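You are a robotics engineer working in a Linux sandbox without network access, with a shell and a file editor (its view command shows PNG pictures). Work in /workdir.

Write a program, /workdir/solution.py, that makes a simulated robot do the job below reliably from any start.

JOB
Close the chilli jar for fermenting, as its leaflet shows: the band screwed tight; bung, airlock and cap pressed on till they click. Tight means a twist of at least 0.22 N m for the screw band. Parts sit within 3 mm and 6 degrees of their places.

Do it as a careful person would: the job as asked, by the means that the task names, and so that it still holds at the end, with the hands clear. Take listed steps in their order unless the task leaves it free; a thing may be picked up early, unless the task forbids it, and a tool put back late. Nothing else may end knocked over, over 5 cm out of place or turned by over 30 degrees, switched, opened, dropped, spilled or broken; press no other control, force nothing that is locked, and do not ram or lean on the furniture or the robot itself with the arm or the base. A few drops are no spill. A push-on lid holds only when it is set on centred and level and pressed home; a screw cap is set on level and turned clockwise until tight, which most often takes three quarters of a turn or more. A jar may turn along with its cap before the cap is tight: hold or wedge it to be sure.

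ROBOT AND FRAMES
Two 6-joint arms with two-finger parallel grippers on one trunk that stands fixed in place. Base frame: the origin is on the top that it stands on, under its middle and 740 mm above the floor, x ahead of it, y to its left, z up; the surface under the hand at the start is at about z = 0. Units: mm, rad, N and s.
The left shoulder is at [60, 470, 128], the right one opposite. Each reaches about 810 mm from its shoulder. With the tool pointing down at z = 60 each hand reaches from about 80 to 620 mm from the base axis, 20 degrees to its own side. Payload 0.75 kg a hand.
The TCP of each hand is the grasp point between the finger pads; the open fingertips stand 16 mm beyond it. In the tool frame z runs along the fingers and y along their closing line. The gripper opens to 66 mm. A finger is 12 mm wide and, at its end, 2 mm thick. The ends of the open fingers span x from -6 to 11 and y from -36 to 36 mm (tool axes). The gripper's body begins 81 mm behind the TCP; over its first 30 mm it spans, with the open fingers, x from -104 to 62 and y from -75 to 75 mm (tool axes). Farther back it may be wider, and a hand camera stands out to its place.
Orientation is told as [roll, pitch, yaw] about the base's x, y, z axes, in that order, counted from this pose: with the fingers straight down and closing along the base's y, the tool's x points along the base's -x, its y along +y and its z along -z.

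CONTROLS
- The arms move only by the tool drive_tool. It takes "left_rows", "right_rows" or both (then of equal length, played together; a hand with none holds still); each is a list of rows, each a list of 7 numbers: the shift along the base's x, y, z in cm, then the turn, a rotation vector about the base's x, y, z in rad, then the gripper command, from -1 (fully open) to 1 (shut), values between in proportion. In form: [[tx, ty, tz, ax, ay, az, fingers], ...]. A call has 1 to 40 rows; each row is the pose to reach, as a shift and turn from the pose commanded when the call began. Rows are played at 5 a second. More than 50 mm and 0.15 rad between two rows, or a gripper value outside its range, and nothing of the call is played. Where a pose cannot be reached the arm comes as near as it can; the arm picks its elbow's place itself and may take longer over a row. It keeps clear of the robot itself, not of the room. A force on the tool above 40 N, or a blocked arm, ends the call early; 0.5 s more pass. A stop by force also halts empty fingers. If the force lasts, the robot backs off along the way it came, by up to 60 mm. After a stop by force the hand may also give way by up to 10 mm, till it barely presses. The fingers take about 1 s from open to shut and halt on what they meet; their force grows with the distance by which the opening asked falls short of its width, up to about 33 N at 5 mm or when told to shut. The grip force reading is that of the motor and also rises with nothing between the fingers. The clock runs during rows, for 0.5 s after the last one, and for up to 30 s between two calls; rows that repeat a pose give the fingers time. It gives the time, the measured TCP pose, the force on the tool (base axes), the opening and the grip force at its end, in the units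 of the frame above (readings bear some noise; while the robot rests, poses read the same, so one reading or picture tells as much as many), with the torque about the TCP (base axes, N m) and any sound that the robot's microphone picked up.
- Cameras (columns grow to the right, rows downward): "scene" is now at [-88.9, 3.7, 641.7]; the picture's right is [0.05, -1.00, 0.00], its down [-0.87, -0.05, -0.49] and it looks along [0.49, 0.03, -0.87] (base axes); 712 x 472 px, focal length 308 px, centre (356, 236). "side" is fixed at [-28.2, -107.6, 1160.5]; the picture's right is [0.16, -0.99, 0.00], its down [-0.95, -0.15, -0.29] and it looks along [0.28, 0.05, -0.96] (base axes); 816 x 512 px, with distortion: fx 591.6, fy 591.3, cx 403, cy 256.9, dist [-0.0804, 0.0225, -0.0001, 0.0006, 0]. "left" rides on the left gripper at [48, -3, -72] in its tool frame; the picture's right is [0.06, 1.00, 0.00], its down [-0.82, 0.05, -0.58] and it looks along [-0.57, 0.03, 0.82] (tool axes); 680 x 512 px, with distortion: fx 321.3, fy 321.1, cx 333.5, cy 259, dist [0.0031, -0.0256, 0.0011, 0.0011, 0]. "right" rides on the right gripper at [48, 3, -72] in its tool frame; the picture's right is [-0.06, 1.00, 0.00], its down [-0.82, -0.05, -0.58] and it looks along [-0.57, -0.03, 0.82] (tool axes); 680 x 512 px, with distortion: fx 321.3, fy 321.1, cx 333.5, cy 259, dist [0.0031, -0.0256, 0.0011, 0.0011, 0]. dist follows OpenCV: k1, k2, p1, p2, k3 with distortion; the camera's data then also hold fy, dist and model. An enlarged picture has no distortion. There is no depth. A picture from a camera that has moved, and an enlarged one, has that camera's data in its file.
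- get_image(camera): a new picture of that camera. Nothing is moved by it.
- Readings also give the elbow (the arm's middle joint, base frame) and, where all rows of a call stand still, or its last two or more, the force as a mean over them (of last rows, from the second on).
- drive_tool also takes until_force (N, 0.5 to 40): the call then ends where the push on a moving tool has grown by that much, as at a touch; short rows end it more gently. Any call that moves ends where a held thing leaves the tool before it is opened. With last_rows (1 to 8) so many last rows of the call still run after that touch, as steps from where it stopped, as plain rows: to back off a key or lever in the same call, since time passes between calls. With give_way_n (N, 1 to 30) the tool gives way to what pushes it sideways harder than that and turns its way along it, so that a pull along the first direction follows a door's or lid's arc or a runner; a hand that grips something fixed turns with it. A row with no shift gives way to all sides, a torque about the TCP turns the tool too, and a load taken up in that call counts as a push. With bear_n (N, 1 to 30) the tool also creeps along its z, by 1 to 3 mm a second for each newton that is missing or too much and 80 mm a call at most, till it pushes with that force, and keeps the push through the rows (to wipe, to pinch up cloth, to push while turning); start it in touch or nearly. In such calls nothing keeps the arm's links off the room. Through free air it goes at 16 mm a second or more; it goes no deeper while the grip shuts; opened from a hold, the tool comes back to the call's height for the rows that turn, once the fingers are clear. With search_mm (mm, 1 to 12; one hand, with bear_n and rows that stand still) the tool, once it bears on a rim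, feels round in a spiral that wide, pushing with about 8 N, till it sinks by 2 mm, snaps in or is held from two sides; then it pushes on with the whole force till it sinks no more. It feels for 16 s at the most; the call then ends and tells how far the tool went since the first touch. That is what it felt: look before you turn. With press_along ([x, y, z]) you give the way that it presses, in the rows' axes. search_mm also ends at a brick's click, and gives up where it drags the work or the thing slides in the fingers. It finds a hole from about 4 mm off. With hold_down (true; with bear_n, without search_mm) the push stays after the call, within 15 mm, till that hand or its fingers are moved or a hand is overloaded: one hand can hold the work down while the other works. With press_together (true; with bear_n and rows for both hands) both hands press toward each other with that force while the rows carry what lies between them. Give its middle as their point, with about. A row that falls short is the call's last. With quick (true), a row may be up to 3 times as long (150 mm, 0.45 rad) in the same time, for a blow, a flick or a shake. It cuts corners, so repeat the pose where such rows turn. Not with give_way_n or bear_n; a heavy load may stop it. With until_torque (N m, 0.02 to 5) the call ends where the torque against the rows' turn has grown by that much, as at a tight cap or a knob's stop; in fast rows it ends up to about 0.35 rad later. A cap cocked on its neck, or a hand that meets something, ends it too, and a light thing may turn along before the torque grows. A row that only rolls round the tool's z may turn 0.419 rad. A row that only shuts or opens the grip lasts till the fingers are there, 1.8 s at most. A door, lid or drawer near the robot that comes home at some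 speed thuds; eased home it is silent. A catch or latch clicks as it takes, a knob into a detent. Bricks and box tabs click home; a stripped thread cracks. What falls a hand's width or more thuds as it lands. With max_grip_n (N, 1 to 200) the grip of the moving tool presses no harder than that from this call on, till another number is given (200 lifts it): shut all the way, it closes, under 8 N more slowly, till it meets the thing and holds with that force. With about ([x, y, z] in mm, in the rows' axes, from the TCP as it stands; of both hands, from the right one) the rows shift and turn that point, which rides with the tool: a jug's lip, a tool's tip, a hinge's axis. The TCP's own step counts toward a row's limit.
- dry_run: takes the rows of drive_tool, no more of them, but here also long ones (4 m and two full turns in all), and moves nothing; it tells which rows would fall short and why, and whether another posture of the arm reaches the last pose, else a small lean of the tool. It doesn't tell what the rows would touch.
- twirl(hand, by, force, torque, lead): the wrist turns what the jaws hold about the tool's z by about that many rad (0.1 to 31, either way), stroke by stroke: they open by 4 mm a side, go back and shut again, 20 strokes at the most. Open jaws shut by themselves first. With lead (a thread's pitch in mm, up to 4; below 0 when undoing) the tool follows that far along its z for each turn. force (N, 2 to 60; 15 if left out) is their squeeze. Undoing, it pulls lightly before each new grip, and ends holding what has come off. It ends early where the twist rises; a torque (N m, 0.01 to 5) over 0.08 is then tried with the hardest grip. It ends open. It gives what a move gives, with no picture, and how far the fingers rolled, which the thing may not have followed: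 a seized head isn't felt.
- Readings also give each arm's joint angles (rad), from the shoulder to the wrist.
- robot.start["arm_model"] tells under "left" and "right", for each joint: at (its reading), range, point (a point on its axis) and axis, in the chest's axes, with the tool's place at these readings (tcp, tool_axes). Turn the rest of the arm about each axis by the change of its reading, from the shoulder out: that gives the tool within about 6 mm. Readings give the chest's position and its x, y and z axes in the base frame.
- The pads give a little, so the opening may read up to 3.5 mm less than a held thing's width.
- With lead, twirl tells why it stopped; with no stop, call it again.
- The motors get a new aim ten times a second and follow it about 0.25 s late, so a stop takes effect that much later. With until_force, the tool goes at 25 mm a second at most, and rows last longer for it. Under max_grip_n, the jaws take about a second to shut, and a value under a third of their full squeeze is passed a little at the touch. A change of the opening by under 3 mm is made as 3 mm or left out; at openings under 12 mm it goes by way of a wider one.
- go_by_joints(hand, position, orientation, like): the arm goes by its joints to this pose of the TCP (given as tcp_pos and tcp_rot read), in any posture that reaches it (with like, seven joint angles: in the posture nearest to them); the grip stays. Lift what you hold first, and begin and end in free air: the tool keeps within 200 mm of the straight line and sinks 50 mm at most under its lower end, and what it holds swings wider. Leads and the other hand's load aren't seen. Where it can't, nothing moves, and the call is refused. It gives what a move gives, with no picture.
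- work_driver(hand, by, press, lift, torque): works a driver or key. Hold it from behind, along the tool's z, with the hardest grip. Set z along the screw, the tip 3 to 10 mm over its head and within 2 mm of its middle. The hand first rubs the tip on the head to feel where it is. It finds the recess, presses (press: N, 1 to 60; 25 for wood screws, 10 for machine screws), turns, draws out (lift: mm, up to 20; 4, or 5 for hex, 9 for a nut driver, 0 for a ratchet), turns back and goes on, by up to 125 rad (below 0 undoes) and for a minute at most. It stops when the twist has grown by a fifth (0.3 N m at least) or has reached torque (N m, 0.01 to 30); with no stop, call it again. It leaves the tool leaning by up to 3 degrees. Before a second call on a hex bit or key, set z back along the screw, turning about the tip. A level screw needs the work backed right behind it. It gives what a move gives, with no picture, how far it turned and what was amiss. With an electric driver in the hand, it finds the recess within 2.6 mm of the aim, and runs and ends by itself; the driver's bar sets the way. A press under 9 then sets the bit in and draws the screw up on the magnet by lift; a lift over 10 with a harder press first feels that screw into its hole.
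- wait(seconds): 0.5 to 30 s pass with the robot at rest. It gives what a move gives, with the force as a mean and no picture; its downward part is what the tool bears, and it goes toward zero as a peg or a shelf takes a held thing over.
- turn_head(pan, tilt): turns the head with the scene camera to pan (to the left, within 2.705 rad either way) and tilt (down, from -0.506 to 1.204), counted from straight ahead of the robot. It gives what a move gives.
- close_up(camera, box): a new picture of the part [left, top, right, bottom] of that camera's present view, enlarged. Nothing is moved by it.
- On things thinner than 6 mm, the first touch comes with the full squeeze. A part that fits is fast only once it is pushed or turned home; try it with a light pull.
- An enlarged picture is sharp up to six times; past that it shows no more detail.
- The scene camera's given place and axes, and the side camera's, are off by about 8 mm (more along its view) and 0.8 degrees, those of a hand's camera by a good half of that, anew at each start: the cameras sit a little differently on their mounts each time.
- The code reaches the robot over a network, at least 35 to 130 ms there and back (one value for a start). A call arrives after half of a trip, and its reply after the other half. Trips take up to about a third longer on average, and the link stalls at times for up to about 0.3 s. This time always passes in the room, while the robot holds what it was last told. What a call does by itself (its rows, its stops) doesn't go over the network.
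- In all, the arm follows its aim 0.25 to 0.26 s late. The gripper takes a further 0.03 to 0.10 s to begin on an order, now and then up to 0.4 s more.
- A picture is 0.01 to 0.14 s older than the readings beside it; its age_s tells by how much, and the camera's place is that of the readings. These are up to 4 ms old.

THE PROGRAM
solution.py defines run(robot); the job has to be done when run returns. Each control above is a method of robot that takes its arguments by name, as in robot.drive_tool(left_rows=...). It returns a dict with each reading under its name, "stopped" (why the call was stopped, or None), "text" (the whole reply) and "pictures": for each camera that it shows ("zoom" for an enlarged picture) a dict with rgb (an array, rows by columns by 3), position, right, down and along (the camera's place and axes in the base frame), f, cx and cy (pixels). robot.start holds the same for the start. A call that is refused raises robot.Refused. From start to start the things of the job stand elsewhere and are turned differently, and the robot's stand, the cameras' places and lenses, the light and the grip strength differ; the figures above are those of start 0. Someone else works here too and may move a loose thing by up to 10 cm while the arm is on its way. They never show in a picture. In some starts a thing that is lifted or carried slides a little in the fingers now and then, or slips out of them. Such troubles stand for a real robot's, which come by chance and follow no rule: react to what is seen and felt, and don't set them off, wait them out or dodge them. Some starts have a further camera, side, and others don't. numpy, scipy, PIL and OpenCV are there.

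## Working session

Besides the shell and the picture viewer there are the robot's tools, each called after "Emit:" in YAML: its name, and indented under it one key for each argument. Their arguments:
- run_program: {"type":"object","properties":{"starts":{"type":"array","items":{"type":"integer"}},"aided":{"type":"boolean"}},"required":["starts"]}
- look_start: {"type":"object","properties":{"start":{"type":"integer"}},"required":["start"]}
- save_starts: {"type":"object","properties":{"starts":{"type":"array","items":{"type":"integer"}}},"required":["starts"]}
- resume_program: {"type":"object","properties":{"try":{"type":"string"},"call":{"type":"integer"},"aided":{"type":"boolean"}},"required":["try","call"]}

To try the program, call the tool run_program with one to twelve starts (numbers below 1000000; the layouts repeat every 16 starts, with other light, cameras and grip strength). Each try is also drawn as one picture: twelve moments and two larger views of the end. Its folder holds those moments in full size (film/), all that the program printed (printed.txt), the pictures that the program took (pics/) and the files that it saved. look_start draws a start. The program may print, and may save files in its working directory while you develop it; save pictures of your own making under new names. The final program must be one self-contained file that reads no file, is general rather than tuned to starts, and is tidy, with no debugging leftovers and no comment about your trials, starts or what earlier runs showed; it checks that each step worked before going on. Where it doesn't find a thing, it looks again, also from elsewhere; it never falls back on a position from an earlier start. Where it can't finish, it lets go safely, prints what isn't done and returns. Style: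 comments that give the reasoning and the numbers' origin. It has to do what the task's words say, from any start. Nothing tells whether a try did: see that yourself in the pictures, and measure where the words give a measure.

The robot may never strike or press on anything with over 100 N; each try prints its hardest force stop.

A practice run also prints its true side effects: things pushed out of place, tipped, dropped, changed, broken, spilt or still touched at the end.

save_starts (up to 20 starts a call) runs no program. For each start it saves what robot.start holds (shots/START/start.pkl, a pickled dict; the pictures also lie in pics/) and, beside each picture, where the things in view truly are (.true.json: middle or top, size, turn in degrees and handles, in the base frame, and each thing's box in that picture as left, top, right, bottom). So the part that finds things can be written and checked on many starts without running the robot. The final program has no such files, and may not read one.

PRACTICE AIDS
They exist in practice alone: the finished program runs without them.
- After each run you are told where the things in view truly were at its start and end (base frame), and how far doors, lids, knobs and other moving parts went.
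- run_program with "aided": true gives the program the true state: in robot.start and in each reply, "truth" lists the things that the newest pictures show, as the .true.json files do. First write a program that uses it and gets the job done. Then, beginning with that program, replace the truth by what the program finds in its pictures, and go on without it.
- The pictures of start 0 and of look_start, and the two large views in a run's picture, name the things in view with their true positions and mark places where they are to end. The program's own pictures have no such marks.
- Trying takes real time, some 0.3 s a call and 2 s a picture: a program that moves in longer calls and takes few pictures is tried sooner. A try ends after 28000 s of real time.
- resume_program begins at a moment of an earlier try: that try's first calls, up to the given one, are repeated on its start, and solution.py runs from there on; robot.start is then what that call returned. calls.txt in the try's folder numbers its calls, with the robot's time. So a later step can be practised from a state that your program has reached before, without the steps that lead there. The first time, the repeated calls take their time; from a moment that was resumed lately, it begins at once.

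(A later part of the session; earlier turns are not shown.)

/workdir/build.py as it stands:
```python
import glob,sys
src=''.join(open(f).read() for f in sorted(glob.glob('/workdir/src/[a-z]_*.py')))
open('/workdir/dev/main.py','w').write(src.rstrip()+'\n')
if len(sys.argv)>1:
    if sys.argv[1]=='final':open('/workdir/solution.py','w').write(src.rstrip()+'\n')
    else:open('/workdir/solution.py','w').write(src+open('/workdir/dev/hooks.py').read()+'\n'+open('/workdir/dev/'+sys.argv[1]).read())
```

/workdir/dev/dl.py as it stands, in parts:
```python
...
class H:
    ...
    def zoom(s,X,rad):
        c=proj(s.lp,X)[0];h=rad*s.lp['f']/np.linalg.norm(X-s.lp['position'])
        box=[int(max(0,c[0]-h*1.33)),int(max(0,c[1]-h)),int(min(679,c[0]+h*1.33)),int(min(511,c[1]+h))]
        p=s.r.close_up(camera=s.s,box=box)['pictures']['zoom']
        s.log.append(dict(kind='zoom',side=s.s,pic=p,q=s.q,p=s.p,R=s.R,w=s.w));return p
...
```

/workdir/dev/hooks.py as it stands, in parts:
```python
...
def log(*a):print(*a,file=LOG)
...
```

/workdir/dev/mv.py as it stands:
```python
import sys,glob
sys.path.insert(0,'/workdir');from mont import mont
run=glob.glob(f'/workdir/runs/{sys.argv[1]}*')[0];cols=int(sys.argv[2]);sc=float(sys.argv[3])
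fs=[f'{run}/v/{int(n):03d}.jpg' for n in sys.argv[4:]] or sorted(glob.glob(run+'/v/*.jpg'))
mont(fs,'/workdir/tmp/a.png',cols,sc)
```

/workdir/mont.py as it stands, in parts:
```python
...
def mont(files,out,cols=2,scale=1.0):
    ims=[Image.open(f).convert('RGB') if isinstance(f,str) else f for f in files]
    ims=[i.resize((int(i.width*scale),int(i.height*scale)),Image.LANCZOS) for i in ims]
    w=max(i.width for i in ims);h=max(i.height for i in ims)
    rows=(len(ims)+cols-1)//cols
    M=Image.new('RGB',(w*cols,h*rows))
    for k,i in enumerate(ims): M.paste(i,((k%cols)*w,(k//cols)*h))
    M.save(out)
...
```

Emit:
run_program:
  starts: [33,34,35,36,37,38,39,40,41,42,43,44]

```text
start 33: the program ran to its end; ended at 52 s after 42 calls; force stops 0; side effects: none; picture: runs/009_start33/film.png
truly, at the start (base frame, mm): chilli jar middle [191.0, 40.0, 53.0], turned 118.0 degrees; stoneware weight middle [412.0, 370.0, 11.0], turned -41.0 degrees; rubber seal middle [282.0, 394.0, 18.0], turned 78.0 degrees; lid insert middle [314.0, 305.0, 9.0], turned -84.0 degrees; airlock float middle [217.0, 194.0, 18.0], turned -146.0 degrees; screw band middle [302.0, 211.0, 10.0], turned -152.0 degrees; rubber bung middle [261.0, 273.0, 9.0], turned -40.0 degrees; airlock middle [450.0, -103.0, 16.0], turned -16.0 degrees; airlock cap middle [104.0, -121.0, 7.0], turned 39.0 degrees; oak stave middle [377.0, -425.0, 49.0], turned 180.0 degrees; oak stave middle [377.0, -387.0, 49.0], turned 180.0 degrees; oak stave middle [423.0, -425.0, 49.0], turned 180.0 degrees; oak stave middle [377.0, -349.0, 49.0], turned 180.0 degrees; oak stave middle [423.0, -387.0, 49.0], turned 180.0 degrees; top hoop middle [255.0, -470.0, 7.0], turned 90.0 degrees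; seal rest middle [282.0, 394.0, 8.0], turned 78.0 degrees
truly, at the end (base frame, mm): chilli jar middle [114.0, 47.0, 53.0], turned 114.0 degrees; stoneware weight middle [412.0, 370.0, 11.0], turned -41.0 degrees; rubber seal middle [282.0, 394.0, 18.0], turned 78.0 degrees; lid insert middle [314.0, 305.0, 9.0], turned -84.0 degrees; airlock float middle [217.0, 194.0, 18.0], turned -146.0 degrees; screw band middle [302.0, 211.0, 10.0], turned -152.0 degrees; rubber bung middle [261.0, 273.0, 9.0], turned -40.0 degrees; airlock middle [450.0, -103.0, 16.0], turned -16.0 degrees; airlock cap middle [104.0, -121.0, 7.0], turned 39.0 degrees; airlock holder middle [370.0, -15.0, 13.0], turned -90.0 degrees; oak stave middle [377.0, -425.0, 49.0], turned 180.0 degrees; oak stave middle [377.0, -387.0, 49.0], turned 180.0 degrees; oak stave middle [423.0, -425.0, 49.0], turned 180.0 degrees; oak stave middle [377.0, -349.0, 49.0], turned 180.0 degrees; oak stave middle [423.0, -387.0, 49.0], turned 180.0 degrees; top hoop middle [255.0, -470.0, 7.0], turned 90.0 degrees

start 34: the program ran to its end; ended at 61 s after 43 calls; force stops 0; side effects: none; picture: runs/009_start34/film.png
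truly, at the start (base frame, mm): chilli jar middle [246.0, 176.0, 53.0], turned -141.0 degrees; stoneware weight middle [362.0, 274.0, 11.0], turned 36.0 degrees; rubber seal middle [210.0, 343.0, 18.0], turned 98.0 degrees; lid insert middle [455.0, 103.0, 9.0], turned 126.0 degrees; airlock float middle [269.0, 91.0, 18.0], turned 94.0 degrees; screw band middle [339.0, 375.0, 10.0], turned -92.0 degrees; rubber bung middle [219.0, -53.0, 9.0], turned -27.0 degrees; airlock middle [201.0, 244.0, 16.0], turned 12.0 degrees; airlock cap middle [283.0, -137.0, 7.0], turned -107.0 degrees; oak stave middle [377.0, -425.0, 49.0], turned 180.0 degrees; oak stave middle [377.0, -387.0, 49.0], turned 180.0 degrees; oak stave middle [423.0, -425.0, 49.0], turned 180.0 degrees; oak stave middle [377.0, -349.0, 49.0], turned 180.0 degrees; oak stave middle [423.0, -387.0, 49.0], turned 180.0 degrees; top hoop middle [255.0, -470.0, 7.0], turned 90.0 degrees; oak stave middle [423.0, -349.0, 49.0], turned 180.0 degrees
truly, at the end (base frame, mm): chilli jar middle [246.0, 176.0, 53.0], turned -141.0 degrees; stoneware weight middle [362.0, 274.0, 11.0], turned 36.0 degrees; rubber seal middle [210.0, 343.0, 18.0], turned 98.0 degrees; lid insert middle [455.0, 103.0, 9.0], turned 126.0 degrees; airlock float middle [269.0, 91.0, 18.0], turned 94.0 degrees; screw band middle [339.0, 375.0, 10.0], turned -92.0 degrees; rubber bung middle [219.0, -53.0, 9.0], turned -27.0 degrees; airlock middle [201.0, 244.0, 16.0], turned 12.0 degrees; airlock cap middle [283.0, -137.0, 7.0], turned -107.0 degrees; seal rest middle [210.0, 343.0, 8.0], turned 98.0 degrees; airlock holder middle [370.0, -15.0, 13.0], turned -90.0 degrees; oak stave middle [377.0, -425.0, 49.0], turned 180.0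 degrees; oak stave middle [377.0, -387.0, 49.0], turned 180.0 degrees; oak stave middle [423.0, -425.0, 49.0], turned 180.0 degrees; oak stave middle [377.0, -349.0, 49.0], turned 180.0 degrees; oak stave middle [423.0, -387.0, 49.0], turned 180.0 degrees

start 35: the program ran to its end; ended at 60 s after 41 calls; force stops 0; side effects: none; picture: runs/009_start35/film.png
truly, at the start (base frame, mm): chilli jar middle [139.0, 13.0, 53.0], turned -37.0 degrees; stoneware weight middle [346.0, 130.0, 11.0], turned 85.0 degrees; rubber seal middle [263.0, 368.0, 18.0], turned 75.0 degrees; lid insert middle [80.0, 149.0, 9.0], turned 92.0 degrees; airlock float middle [215.0, 270.0, 18.0], turned -121.0 degrees; screw band middle [327.0, 228.0, 10.0], turned -92.0 degrees; rubber bung middle [284.0, 205.0, 9.0], turned 38.0 degrees; airlock middle [203.0, -61.0, 16.0], turned 124.0 degrees; airlock cap middle [461.0, 216.0, 7.0], turned -3.0 degrees; seal rest middle [263.0, 368.0, 8.0], turned 75.0 degrees; oak stave middle [377.0, -425.0, 49.0], turned 180.0 degrees; oak stave middle [377.0, -387.0, 49.0], turned 180.0 degrees; oak stave middle [423.0, -425.0, 49.0], turned 180.0 degrees; oak stave middle [377.0, -349.0, 49.0], turned 180.0 degrees; oak stave middle [423.0, -387.0, 49.0], turned 180.0 degrees; top hoop middle [255.0, -470.0, 7.0], turned 90.0 degrees
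truly, at the end (base frame, mm): chilli jar middle [139.0, 13.0, 53.0], turned -37.0 degrees; stoneware weight middle [346.0, 130.0, 11.0], turned 85.0 degrees; rubber seal middle [263.0, 368.0, 18.0], turned 75.0 degrees; lid insert middle [80.0, 149.0, 9.0], turned 92.0 degrees; airlock float middle [215.0, 270.0, 18.0], turned -121.0 degrees; screw band middle [327.0, 228.0, 10.0], turned -92.0 degrees; rubber bung middle [284.0, 205.0, 9.0], turned 38.0 degrees; airlock middle [203.0, -61.0, 16.0], turned 124.0 degrees; airlock cap middle [461.0, 216.0, 7.0], turned -3.0 degrees; airlock holder middle [370.0, -15.0, 13.0], turned -90.0 degrees; seal rest middle [263.0, 368.0, 8.0], turned 75.0 degrees; wing nut middle [260.0, -355.0, 11.0], turned -180.0 degrees; oak stave middle [377.0, -349.0, 49.0], turned 180.0 degrees

start 36: the program ran to its end; ended at 61 s after 41 calls; force stops 0; side effects: none; picture: runs/009_start36/film.png
truly, at the start (base frame, mm): chilli jar middle [148.0, 17.0, 53.0], turned -108.0 degrees; stoneware weight middle [295.0, 137.0, 11.0], turned 50.0 degrees; rubber seal middle [176.0, 263.0, 18.0], turned 58.0 degrees; lid insert middle [405.0, 222.0, 9.0], turned 106.0 degrees; airlock float middle [278.0, 201.0, 18.0], turned -147.0 degrees; screw band middle [330.0, 337.0, 10.0], turned -142.0 degrees; rubber bung middle [176.0, 95.0, 9.0], turned -81.0 degrees; airlock middle [275.0, -110.0, 16.0], turned 75.0 degrees; airlock cap middle [242.0, 30.0, 7.0], turned -127.0 degrees; oak stave middle [377.0, -425.0, 49.0], turned 180.0 degrees; oak stave middle [377.0, -387.0, 49.0], turned 180.0 degrees; oak stave middle [423.0, -425.0, 49.0], turned 180.0 degrees; oak stave middle [377.0, -349.0,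 49.0], turned 180.0 degrees; oak stave middle [423.0, -387.0, 49.0], turned 180.0 degrees; top hoop middle [255.0, -470.0, 7.0], turned 90.0 degrees; oak stave middle [423.0, -349.0, 49.0], turned 180.0 degrees
truly, at the end (base frame, mm): chilli jar middle [148.0, 17.0, 53.0], turned -108.0 degrees; stoneware weight middle [295.0, 137.0, 11.0], turned 50.0 degrees; rubber seal middle [176.0, 263.0, 18.0], turned 58.0 degrees; lid insert middle [405.0, 222.0, 9.0], turned 106.0 degrees; airlock float middle [278.0, 201.0, 18.0], turned -147.0 degrees; screw band middle [330.0, 337.0, 10.0], turned -142.0 degrees; rubber bung middle [176.0, 95.0, 9.0], turned -81.0 degrees; airlock middle [275.0, -110.0, 16.0], turned 75.0 degrees; airlock cap middle [242.0, 30.0, 7.0], turned -127.0 degrees; airlock holder middle [370.0, -15.0, 13.0], turned -90.0 degrees; seal rest middle [176.0, 263.0, 8.0], turned 58.0 degrees; wing nut middle [260.0, -355.0, 11.0], turned -180.0 degrees

start 37: the program ran to its end; ended at 58 s after 42 calls; force stops 0; side effects: none; picture: runs/009_start37/film.png
truly, at the start (base frame, mm): chilli jar middle [35.0, 105.0, 53.0], turned -85.0 degrees; stoneware weight middle [353.0, 254.0, 11.0], turned -81.0 degrees; rubber seal middle [122.0, 291.0, 18.0], turned 92.0 degrees; lid insert middle [293.0, 39.0, 9.0], turned -108.0 degrees; airlock float middle [205.0, 23.0, 18.0], turned -81.0 degrees; screw band middle [427.0, 379.0, 10.0], turned 59.0 degrees; rubber bung middle [196.0, -124.0, 9.0], turned -57.0 degrees; airlock middle [433.0, 212.0, 16.0], turned -173.0 degrees; airlock cap middle [217.0, 88.0, 7.0], turned 91.0 degrees; oak stave middle [377.0, -425.0, 49.0], turned 180.0 degrees; oak stave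 middle [377.0, -387.0, 49.0], turned 180.0 degrees; oak stave middle [423.0, -425.0, 49.0], turned 180.0 degrees; oak stave middle [377.0, -349.0, 49.0], turned 180.0 degrees; oak stave middle [423.0, -387.0, 49.0], turned 180.0 degrees; top hoop middle [255.0, -470.0, 7.0], turned 90.0 degrees; oak stave middle [423.0, -349.0, 49.0], turned 180.0 degrees
truly, at the end (base frame, mm): chilli jar middle [35.0, 105.0, 53.0], turned -85.0 degrees; stoneware weight middle [353.0, 254.0, 11.0], turned -81.0 degrees; rubber seal middle [122.0, 291.0, 18.0], turned 92.0 degrees; lid insert middle [293.0, 39.0, 9.0], turned -108.0 degrees; airlock float middle [205.0, 23.0, 18.0], turned -81.0 degrees; screw band middle [427.0, 379.0, 10.0], turned 59.0 degrees; rubber bung middle [196.0, -124.0, 9.0], turned -57.0 degrees; airlock middle [433.0, 212.0, 16.0], turned -173.0 degrees; airlock cap middle [217.0, 88.0, 7.0], turned 91.0 degrees; seal rest middle [122.0, 291.0, 8.0], turned 92.0 degrees; oak stave middle [377.0, -425.0, 49.0], turned 180.0 degrees; oak stave middle [377.0, -387.0, 49.0], turned 180.0 degrees; oak stave middle [423.0, -425.0, 49.0], turned 180.0 degrees; oak stave middle [377.0, -349.0, 49.0], turned 180.0 degrees; oak stave middle [423.0, -387.0, 49.0], turned 180.0 degrees; top hoop middle [255.0, -470.0, 7.0], turned 90.0 degrees

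start 38: the program ran to its end; ended at 85 s after 53 calls; force stops 0; side effects: none; picture: runs/009_start38/film.png
truly, at the start (base frame, mm): chilli jar middle [230.0, 118.0, 53.0], turned -175.0 degrees; stoneware weight middle [139.0, 200.0, 11.0], turned -132.0 degrees; rubber seal middle [312.0, 313.0, 18.0], turned 126.0 degrees; lid insert middle [269.0, 421.0, 9.0], turned -154.0 degrees; airlock float middle [360.0, 144.0, 18.0], turned -84.0 degrees; screw band middle [127.0, 309.0, 10.0], turned -40.0 degrees; rubber bung middle [232.0, -9.0, 9.0], turned 37.0 degrees; airlock middle [235.0, -63.0, 16.0], turned 51.0 degrees; airlock cap middle [101.0, 74.0, 7.0], turned -65.0 degrees; oak stave middle [377.0, -375.0, 49.0], turned 180.0 degrees; oak stave middle [377.0, -337.0, 49.0], turned 180.0 degrees; oak stave middle [423.0, -375.0, 49.0], turned 180.0 degrees; top hoop middle [255.0, -420.0, 7.0], turned 90.0 degrees; oak stave middle [423.0, -337.0, 49.0], turned 180.0 degrees; seal rest middle [312.0, 313.0, 8.0], turned 126.0 degrees; oak stave middle [377.0, -299.0, 49.0], turned 180.0 degrees
truly, at the end (base frame, mm): chilli jar middle [230.0, 118.0, 53.0], turned -175.0 degrees; stoneware weight middle [139.0, 200.0, 11.0], turned -132.0 degrees; rubber seal middle [312.0, 313.0, 18.0], turned 126.0 degrees; lid insert middle [269.0, 421.0, 9.0], turned -154.0 degrees; airlock float middle [360.0, 144.0, 18.0], turned -84.0 degrees; screw band middle [127.0, 309.0, 10.0], turned -40.0 degrees; rubber bung middle [232.0, -9.0, 9.0], turned 37.0 degrees; airlock middle [235.0, -63.0, 16.0], turned 51.0 degrees; airlock cap middle [101.0, 74.0, 7.0], turned -65.0 degrees; airlock holder middle [370.0, 35.0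, 13.0], turned -90.0 degrees; seal rest middle [312.0, 313.0, 8.0], turned 126.0 degrees; oak stave middle [377.0, -375.0, 49.0], turned 180.0 degrees; oak stave middle [377.0, -337.0, 49.0], turned 180.0 degrees; oak stave middle [423.0, -375.0, 49.0], turned 180.0 degrees; top hoop middle [255.0, -420.0, 7.0], turned 90.0 degrees; oak stave middle [423.0, -337.0, 49.0], turned 180.0 degrees

start 39: the program ran to its end; ended at 49 s after 37 calls; force stops 0; side effects: none; picture: runs/009_start39/film.png
truly, at the start (base frame, mm): chilli jar middle [239.0, -95.0, 53.0], turned -125.0 degrees; stoneware weight middle [393.0, 186.0, 11.0], turned -52.0 degrees; rubber seal middle [271.0, 403.0, 18.0], turned 99.0 degrees; lid insert middle [392.0, 363.0, 9.0], turned -146.0 degrees; airlock float middle [335.0, 154.0, 18.0], turned -134.0 degrees; screw band middle [258.0, 71.0, 10.0], turned -124.0 degrees; rubber bung middle [263.0, 155.0, 9.0], turned -128.0 degrees; airlock middle [166.0, 107.0, 16.0], turned 173.0 degrees; airlock cap middle [138.0, -10.0, 7.0], turned 57.0 degrees; airlock holder middle [370.0, -15.0, 13.0], turned -90.0 degrees; seal rest middle [271.0, 403.0, 8.0], turned 99.0 degrees; coffee tower leaflet middle [586.0, -200.0, 133.0], turned 90.0 degrees; oak stave middle [377.0, -349.0, 49.0], turned 180.0 degrees; oak stave middle [423.0, -349.0, 49.0], turned 180.0 degrees; oak stave middle [377.0, -387.0, 49.0], turned 180.0 degrees; wing nut middle [260.0, -355.0, 11.0], turned -180.0 degrees
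truly, at the end (base frame, mm): chilli jar middle [239.0, -95.0, 53.0], turned -125.0 degrees; stoneware weight middle [393.0, 186.0, 11.0], turned -52.0 degrees; rubber seal middle [271.0, 403.0, 18.0], turned 99.0 degrees; lid insert middle [392.0, 363.0, 9.0], turned -146.0 degrees; airlock float middle [335.0, 154.0, 18.0], turned -134.0 degrees; screw band middle [258.0, 71.0, 10.0], turned -124.0 degrees; rubber bung middle [263.0, 155.0, 9.0], turned -128.0 degrees; airlock middle [166.0, 107.0, 16.0], turned 173.0 degrees; airlock cap middle [138.0, -10.0, 7.0], turned 57.0 degrees; airlock holder middle [370.0, -15.0, 13.0], turned -90.0 degrees; wing nut middle [260.0, -355.0, 11.0], turned -180.0 degrees; oak stave middle [377.0, -349.0, 49.0], turned 180.0 degrees; seal rest middle [271.0, 403.0, 8.0], turned 99.0 degrees; oak stave middle [423.0, -349.0, 49.0], turned 180.0 degrees; oak stave middle [377.0, -387.0, 49.0], turned 180.0 degrees; oak stave middle [423.0, -387.0, 49.0], turned 180.0 degrees

start 40: the program ran to its end; ended at 62 s after 44 calls; force stops 0; side effects: none; picture: runs/009_start40/film.png
truly, at the start (base frame, mm): chilli jar middle [121.0, -122.0, 53.0], turned 23.0 degrees; stoneware weight middle [175.0, 152.0, 11.0], turned 164.0 degrees; rubber seal middle [178.0, 231.0, 18.0], turned 89.0 degrees; lid insert middle [93.0, 104.0, 9.0], turned -159.0 degrees; airlock float middle [289.0, -26.0, 18.0], turned 122.0 degrees; screw band middle [341.0, 257.0, 10.0], turned 54.0 degrees; rubber bung middle [285.0, 24.0, 9.0], turned -23.0 degrees; airlock middle [336.0, 142.0, 16.0], turned -113.0 degrees; airlock cap middle [246.0, 114.0, 7.0], turned 151.0 degrees; airlock holder middle [370.0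, -15.0, 13.0], turned -90.0 degrees; seal rest middle [178.0, 231.0, 8.0], turned 89.0 degrees; fermenting jar leaflet middle [612.0, 306.0, 133.0], turned -105.0 degrees; oak stave middle [377.0, -349.0, 49.0], turned 180.0 degrees; wing nut middle [260.0, -355.0, 11.0], turned -180.0 degrees; oak stave middle [423.0, -349.0, 49.0], turned 180.0 degrees; oak stave middle [377.0, -387.0, 49.0], turned 180.0 degrees
truly, at the end (base frame, mm): chilli jar middle [121.0, -122.0, 53.0], turned 23.0 degrees; stoneware weight middle [175.0, 152.0, 11.0], turned 164.0 degrees; rubber seal middle [178.0, 231.0, 18.0], turned 89.0 degrees; lid insert middle [93.0, 104.0, 9.0], turned -159.0 degrees; airlock float middle [289.0, -26.0, 18.0], turned 122.0 degrees; screw band middle [341.0, 257.0, 10.0], turned 54.0 degrees; rubber bung middle [285.0, 24.0, 9.0], turned -23.0 degrees; airlock middle [336.0, 142.0, 16.0], turned -113.0 degrees; airlock cap middle [246.0, 114.0, 7.0], turned 151.0 degrees; airlock holder middle [370.0, -15.0, 13.0], turned -90.0 degrees; wing nut middle [260.0, -355.0, 11.0], turned -180.0 degrees; seal rest middle [178.0, 231.0, 8.0], turned 89.0 degrees; oak stave middle [423.0, -349.0, 49.0], turned 180.0 degrees; top hoop middle [255.0, -470.0, 7.0], turned 90.0 degrees; oak stave middle [423.0, -387.0, 49.0], turned 180.0 degrees; fermenting jar leaflet middle [612.0, 306.0, 133.0], turned -105.0 degrees

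start 41: the program ran to its end; ended at 58 s after 46 calls; force stops 0; side effects: none; picture: runs/009_start41/film.png
truly, at the start (base frame, mm): chilli jar middle [298.0, 150.0, 53.0], turned -77.0 degrees; stoneware weight middle [214.0, 81.0, 11.0], turned -171.0 degrees; rubber seal middle [336.0, 375.0, 18.0], turned 71.0 degrees; lid insert middle [181.0, 213.0, 9.0], turned 26.0 degrees; airlock float middle [218.0, -13.0, 18.0], turned 24.0 degrees; screw band middle [413.0, 235.0, 10.0], turned 99.0 degrees; rubber bung middle [407.0, -128.0, 9.0], turned -158.0 degrees; airlock middle [299.0, 262.0, 16.0], turned 55.0 degrees; airlock cap middle [176.0, -86.0, 7.0], turned 173.0 degrees; airlock holder middle [370.0, -15.0, 13.0], turned -90.0 degrees; seal rest middle [336.0, 375.0, 8.0], turned 71.0 degrees; fermenting jar leaflet middle [636.0, 281.0, 133.0], turned -76.0 degrees; coffee tower leaflet middle [586.0, -200.0, 133.0], turned 90.0 degrees; oak stave middle [377.0, -349.0, 49.0], turned -180.0 degrees; oak stave middle [423.0, -349.0, 49.0], turned -180.0 degrees; wing nut middle [260.0, -355.0, 11.0], turned -180.0 degrees
truly, at the end (base frame, mm): chilli jar middle [298.0, 150.0, 53.0], turned -77.0 degrees; stoneware weight middle [214.0, 81.0, 11.0], turned -171.0 degrees; rubber seal middle [336.0, 375.0, 18.0], turned 71.0 degrees; lid insert middle [181.0, 213.0, 9.0], turned 26.0 degrees; airlock float middle [218.0, -13.0, 18.0], turned 24.0 degrees; screw band middle [413.0, 235.0, 10.0], turned 99.0 degrees; rubber bung middle [407.0, -128.0, 9.0], turned -158.0 degrees; airlock middle [299.0, 262.0, 16.0], turned 55.0 degrees; airlock cap middle [176.0, -86.0, 7.0], turned 173.0 degrees; airlock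 holder middle [370.0, -15.0, 13.0], turned -90.0 degrees; seal rest middle [336.0, 375.0, 8.0], turned 71.0 degrees; oak stave middle [377.0, -425.0, 49.0], turned -180.0 degrees; oak stave middle [377.0, -387.0, 49.0], turned -180.0 degrees; oak stave middle [423.0, -425.0, 49.0], turned -180.0 degrees; oak stave middle [377.0, -349.0, 49.0], turned -180.0 degrees; oak stave middle [423.0, -387.0, 49.0], turned -180.0 degrees

start 42: the program ran to its end; ended at 53 s after 42 calls; force stops 0; side effects: none; picture: runs/009_start42/film.png
truly, at the start (base frame, mm): chilli jar middle [350.0, 147.0, 53.0], turned 70.0 degrees; stoneware weight middle [265.0, 463.0, 11.0], turned 72.0 degrees; rubber seal middle [209.0, 383.0, 18.0], turned 87.0 degrees; lid insert middle [376.0, 298.0, 9.0], turned -54.0 degrees; airlock float middle [185.0, -26.0, 18.0], turned 42.0 degrees; screw band middle [468.0, 321.0, 10.0], turned -156.0 degrees; rubber bung middle [443.0, 58.0, 9.0], turned 140.0 degrees; airlock middle [267.0, 187.0, 16.0], turned -169.0 degrees; airlock cap middle [246.0, 26.0, 7.0], turned 0.0 degrees; seal rest middle [209.0, 383.0, 8.0], turned 87.0 degrees; oak stave middle [377.0, -425.0, 49.0], turned 180.0 degrees; oak stave middle [377.0, -387.0, 49.0], turned 180.0 degrees; oak stave middle [423.0, -425.0, 49.0], turned 180.0 degrees; oak stave middle [377.0, -349.0, 49.0], turned 180.0 degrees; oak stave middle [423.0, -387.0, 49.0], turned 180.0 degrees; top hoop middle [255.0, -470.0, 7.0], turned 90.0 degrees
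truly, at the end (base frame, mm): chilli jar middle [350.0, 147.0, 53.0], turned 70.0 degrees; stoneware weight middle [265.0, 463.0, 11.0], turned 72.0 degrees; rubber seal middle [209.0, 383.0, 18.0], turned 87.0 degrees; lid insert middle [376.0, 298.0, 9.0], turned -54.0 degrees; airlock float middle [185.0, -26.0, 18.0], turned 42.0 degrees; screw band middle [468.0, 321.0, 10.0], turned -156.0 degrees; rubber bung middle [443.0, 58.0, 9.0], turned 140.0 degrees; airlock middle [267.0, 187.0, 16.0], turned -169.0 degrees; airlock cap middle [246.0, 26.0, 7.0], turned 0.0 degrees; airlock holder middle [370.0, -15.0, 13.0], turned -90.0 degrees; oak stave middle [377.0, -425.0, 49.0], turned 180.0 degrees; oak stave middle [377.0, -387.0, 49.0], turned 180.0 degrees; oak stave middle [423.0, -425.0, 49.0], turned 180.0 degrees; oak stave middle [377.0, -349.0, 49.0], turned 180.0 degrees; oak stave middle [423.0, -387.0, 49.0], turned 180.0 degrees; seal rest middle [209.0, 383.0, 8.0], turned 87.0 degrees

start 43: the program ran to its end; ended at 72 s after 48 calls; force stops 0; side effects: none; picture: runs/009_start43/film.png
truly, at the start (base frame, mm): chilli jar middle [218.0, 196.0, 53.0], turned -33.0 degrees; stoneware weight middle [409.0, 369.0, 11.0], turned 179.0 degrees; rubber seal middle [240.0, 331.0, 18.0], turned 86.0 degrees; lid insert middle [269.0, -47.0, 9.0], turned -100.0 degrees; airlock float middle [326.0, 196.0, 18.0], turned 116.0 degrees; screw band middle [433.0, 104.0, 10.0], turned -169.0 degrees; rubber bung middle [458.0, 37.0, 9.0], turned -158.0 degrees; airlock middle [194.0, -101.0, 16.0], turned 117.0 degrees; airlock cap middle [331.0, -235.0, 7.0], turned -63.0 degrees; airlock holder middle [370.0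, -65.0, 13.0], turned -90.0 degrees; seal rest middle [240.0, 331.0, 8.0], turned 86.0 degrees; fermenting jar leaflet middle [612.0, 196.0, 133.0], turned -86.0 degrees; coffee tower leaflet middle [586.0, -250.0, 133.0], turned 90.0 degrees; oak stave middle [377.0, -399.0, 49.0], turned 180.0 degrees
truly, at the end (base frame, mm): chilli jar middle [218.0, 196.0, 53.0], turned -33.0 degrees; stoneware weight middle [409.0, 369.0, 11.0], turned 179.0 degrees; rubber seal middle [240.0, 331.0, 18.0], turned 86.0 degrees; lid insert middle [269.0, -47.0, 9.0], turned -100.0 degrees; airlock float middle [326.0, 196.0, 18.0], turned 116.0 degrees; screw band middle [433.0, 104.0, 10.0], turned -169.0 degrees; rubber bung middle [458.0, 37.0, 9.0], turned -158.0 degrees; airlock middle [194.0, -101.0, 16.0], turned 117.0 degrees; airlock cap middle [331.0, -235.0, 7.0], turned -63.0 degrees; seal rest middle [240.0, 331.0, 8.0], turned 86.0 degrees; oak stave middle [377.0, -475.0, 49.0], turned 180.0 degrees; oak stave middle [377.0, -437.0, 49.0], turned 180.0 degrees; oak stave middle [377.0, -399.0, 49.0], turned 180.0 degrees; oak stave middle [423.0, -475.0, 49.0], turned 180.0 degrees; oak stave middle [423.0, -437.0, 49.0], turned 180.0 degrees; oak stave middle [423.0, -399.0, 49.0], turned 180.0 degrees

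start 44: the program ran to its end; ended at 52 s after 42 calls; force stops 0; side effects: none; picture: runs/009_start44/film.png
truly, at the start (base frame, mm): chilli jar middle [197.0, 215.0, 53.0], turned -112.0 degrees; stoneware weight middle [415.0, 395.0, 11.0], turned 55.0 degrees; rubber seal middle [202.0, 383.0, 18.0], turned 80.0 degrees; lid insert middle [311.0, 129.0, 9.0], turned -51.0 degrees; airlock float middle [420.0, 85.0, 18.0], turned 27.0 degrees; screw band middle [305.0, 413.0, 10.0], turned 116.0 degrees; rubber bung middle [437.0, 241.0, 9.0], turned -78.0 degrees; airlock middle [182.0, 80.0, 16.0], turned -144.0 degrees; airlock cap middle [229.0, -147.0, 7.0], turned 158.0 degrees; oak stave middle [377.0, -425.0, 49.0], turned 180.0 degrees; oak stave middle [377.0, -387.0, 49.0], turned 180.0 degrees; oak stave middle [423.0, -425.0, 49.0], turned 180.0 degrees; oak stave middle [377.0, -349.0, 49.0], turned 180.0 degrees; oak stave middle [423.0, -387.0, 49.0], turned 180.0 degrees; top hoop middle [255.0, -470.0, 7.0], turned 90.0 degrees; seal rest middle [202.0, 383.0, 8.0], turned 80.0 degrees
truly, at the end (base frame, mm): chilli jar middle [197.0, 215.0, 53.0], turned -112.0 degrees; stoneware weight middle [415.0, 395.0, 11.0], turned 55.0 degrees; rubber seal middle [202.0, 383.0, 18.0], turned 80.0 degrees; lid insert middle [311.0, 129.0, 9.0], turned -51.0 degrees; airlock float middle [420.0, 85.0, 18.0], turned 27.0 degrees; screw band middle [305.0, 413.0, 10.0], turned 116.0 degrees; rubber bung middle [437.0, 241.0, 9.0], turned -78.0 degrees; airlock middle [182.0, 80.0, 16.0], turned -144.0 degrees; airlock cap middle [229.0, -147.0, 7.0], turned 158.0 degrees; seal rest middle [202.0, 383.0, 8.0],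 turned 80.0 degrees; oak stave middle [377.0, -425.0, 49.0], turned 180.0 degrees; oak stave middle [377.0, -387.0, 49.0], turned 180.0 degrees; oak stave middle [423.0, -425.0, 49.0], turned 180.0 degrees; oak stave middle [377.0, -349.0, 49.0], turned 180.0 degrees; oak stave middle [423.0, -387.0, 49.0], turned 180.0 degrees; top hoop middle [255.0, -470.0, 7.0], turned 90.0 degrees
```

```bash
cd /workdir
grep -c . runs/009*/log.txt | tr '\n' ' '; grep -h "fingers" runs/009*/log.txt | cut -c1-40,80-; ls runs/009_start33/v | grep jpg | tr '\n' ' '
python3 - <<'E'
import glob,sys
sys.path.insert(0,'.');from mont import mont
fs=[]
for r in sorted(glob.glob('runs/009*')):
    z=sorted(glob.glob(r+'/pics/*zoom.png'))[:6];fs.append(z[4])
mont(fs,'tmp/a.png',4,.52)
E
```

```text
runs/009_start33/log.txt:58 runs/009_start34/log.txt:49 runs/009_start35/log.txt:44 runs/009_start36/log.txt:63 runs/009_start37/log.txt:48 runs/009_start38/log.txt:68 runs/009_start39/log.txt:49 runs/009_start40/log.txt:57 runs/009_start41/log.txt:51 runs/009_start42/log.txt:49 runs/009_start43/log.txt:51 runs/009_start44/log.txt:49   v23 fingers sup 0.64 sh 1.00 at [221.8[ 0.6  0.6 -0.6]
  v21 fingers sup 0.74 sh 1.00 at [252. [-0.5 -0.3  7.3]
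  v23 fingers sup 0.63 sh 1.00 at [191.5[ 0.9 -0.   5. ]
  v23 fingers sup 0.63 sh 1.00 at [199.8[ 0.  -0.   1.4]
  v22 fingers sup 0.70 sh 1.00 at [122.7[ 1.9  0.4 -4.7]
  v22 fingers sup 0.61 sh 1.00 at [213.9[ 2.1  1.2 -5.5]
  v26 fingers sup 0.57 sh 1.00 at [253.1[-0.7  0.8 -1.1]
  v26 fingers sup 0.61 sh 1.00 at [174. [-1.8  0.9 -6.7]
  v25 fingers sup 0.49 sh 1.00 at [281.2[ 0.4  0.9 -1.6]
  v24 fingers sup 0.46 sh 1.00 at [309.8[ 0.1 -0.1  3.1]
  v24 fingers sup 0.56 sh 1.00 at [263.3[ 0.5  0.7 -1. ]
  v21 fingers sup 0.58 sh 1.00 at [230.9[ 0.2  0.6 -1.2]
000.jpg 002.jpg 003.jpg 004.jpg 005.jpg 006.jpg 007.jpg 008.jpg 013.jpg 016.jpg 018.jpg 021.jpg 023.jpg 026.jpg 027.jpg 030.jpg 031.jpg 034.jpg 035.jpg 038.jpg 042.jpg 
```

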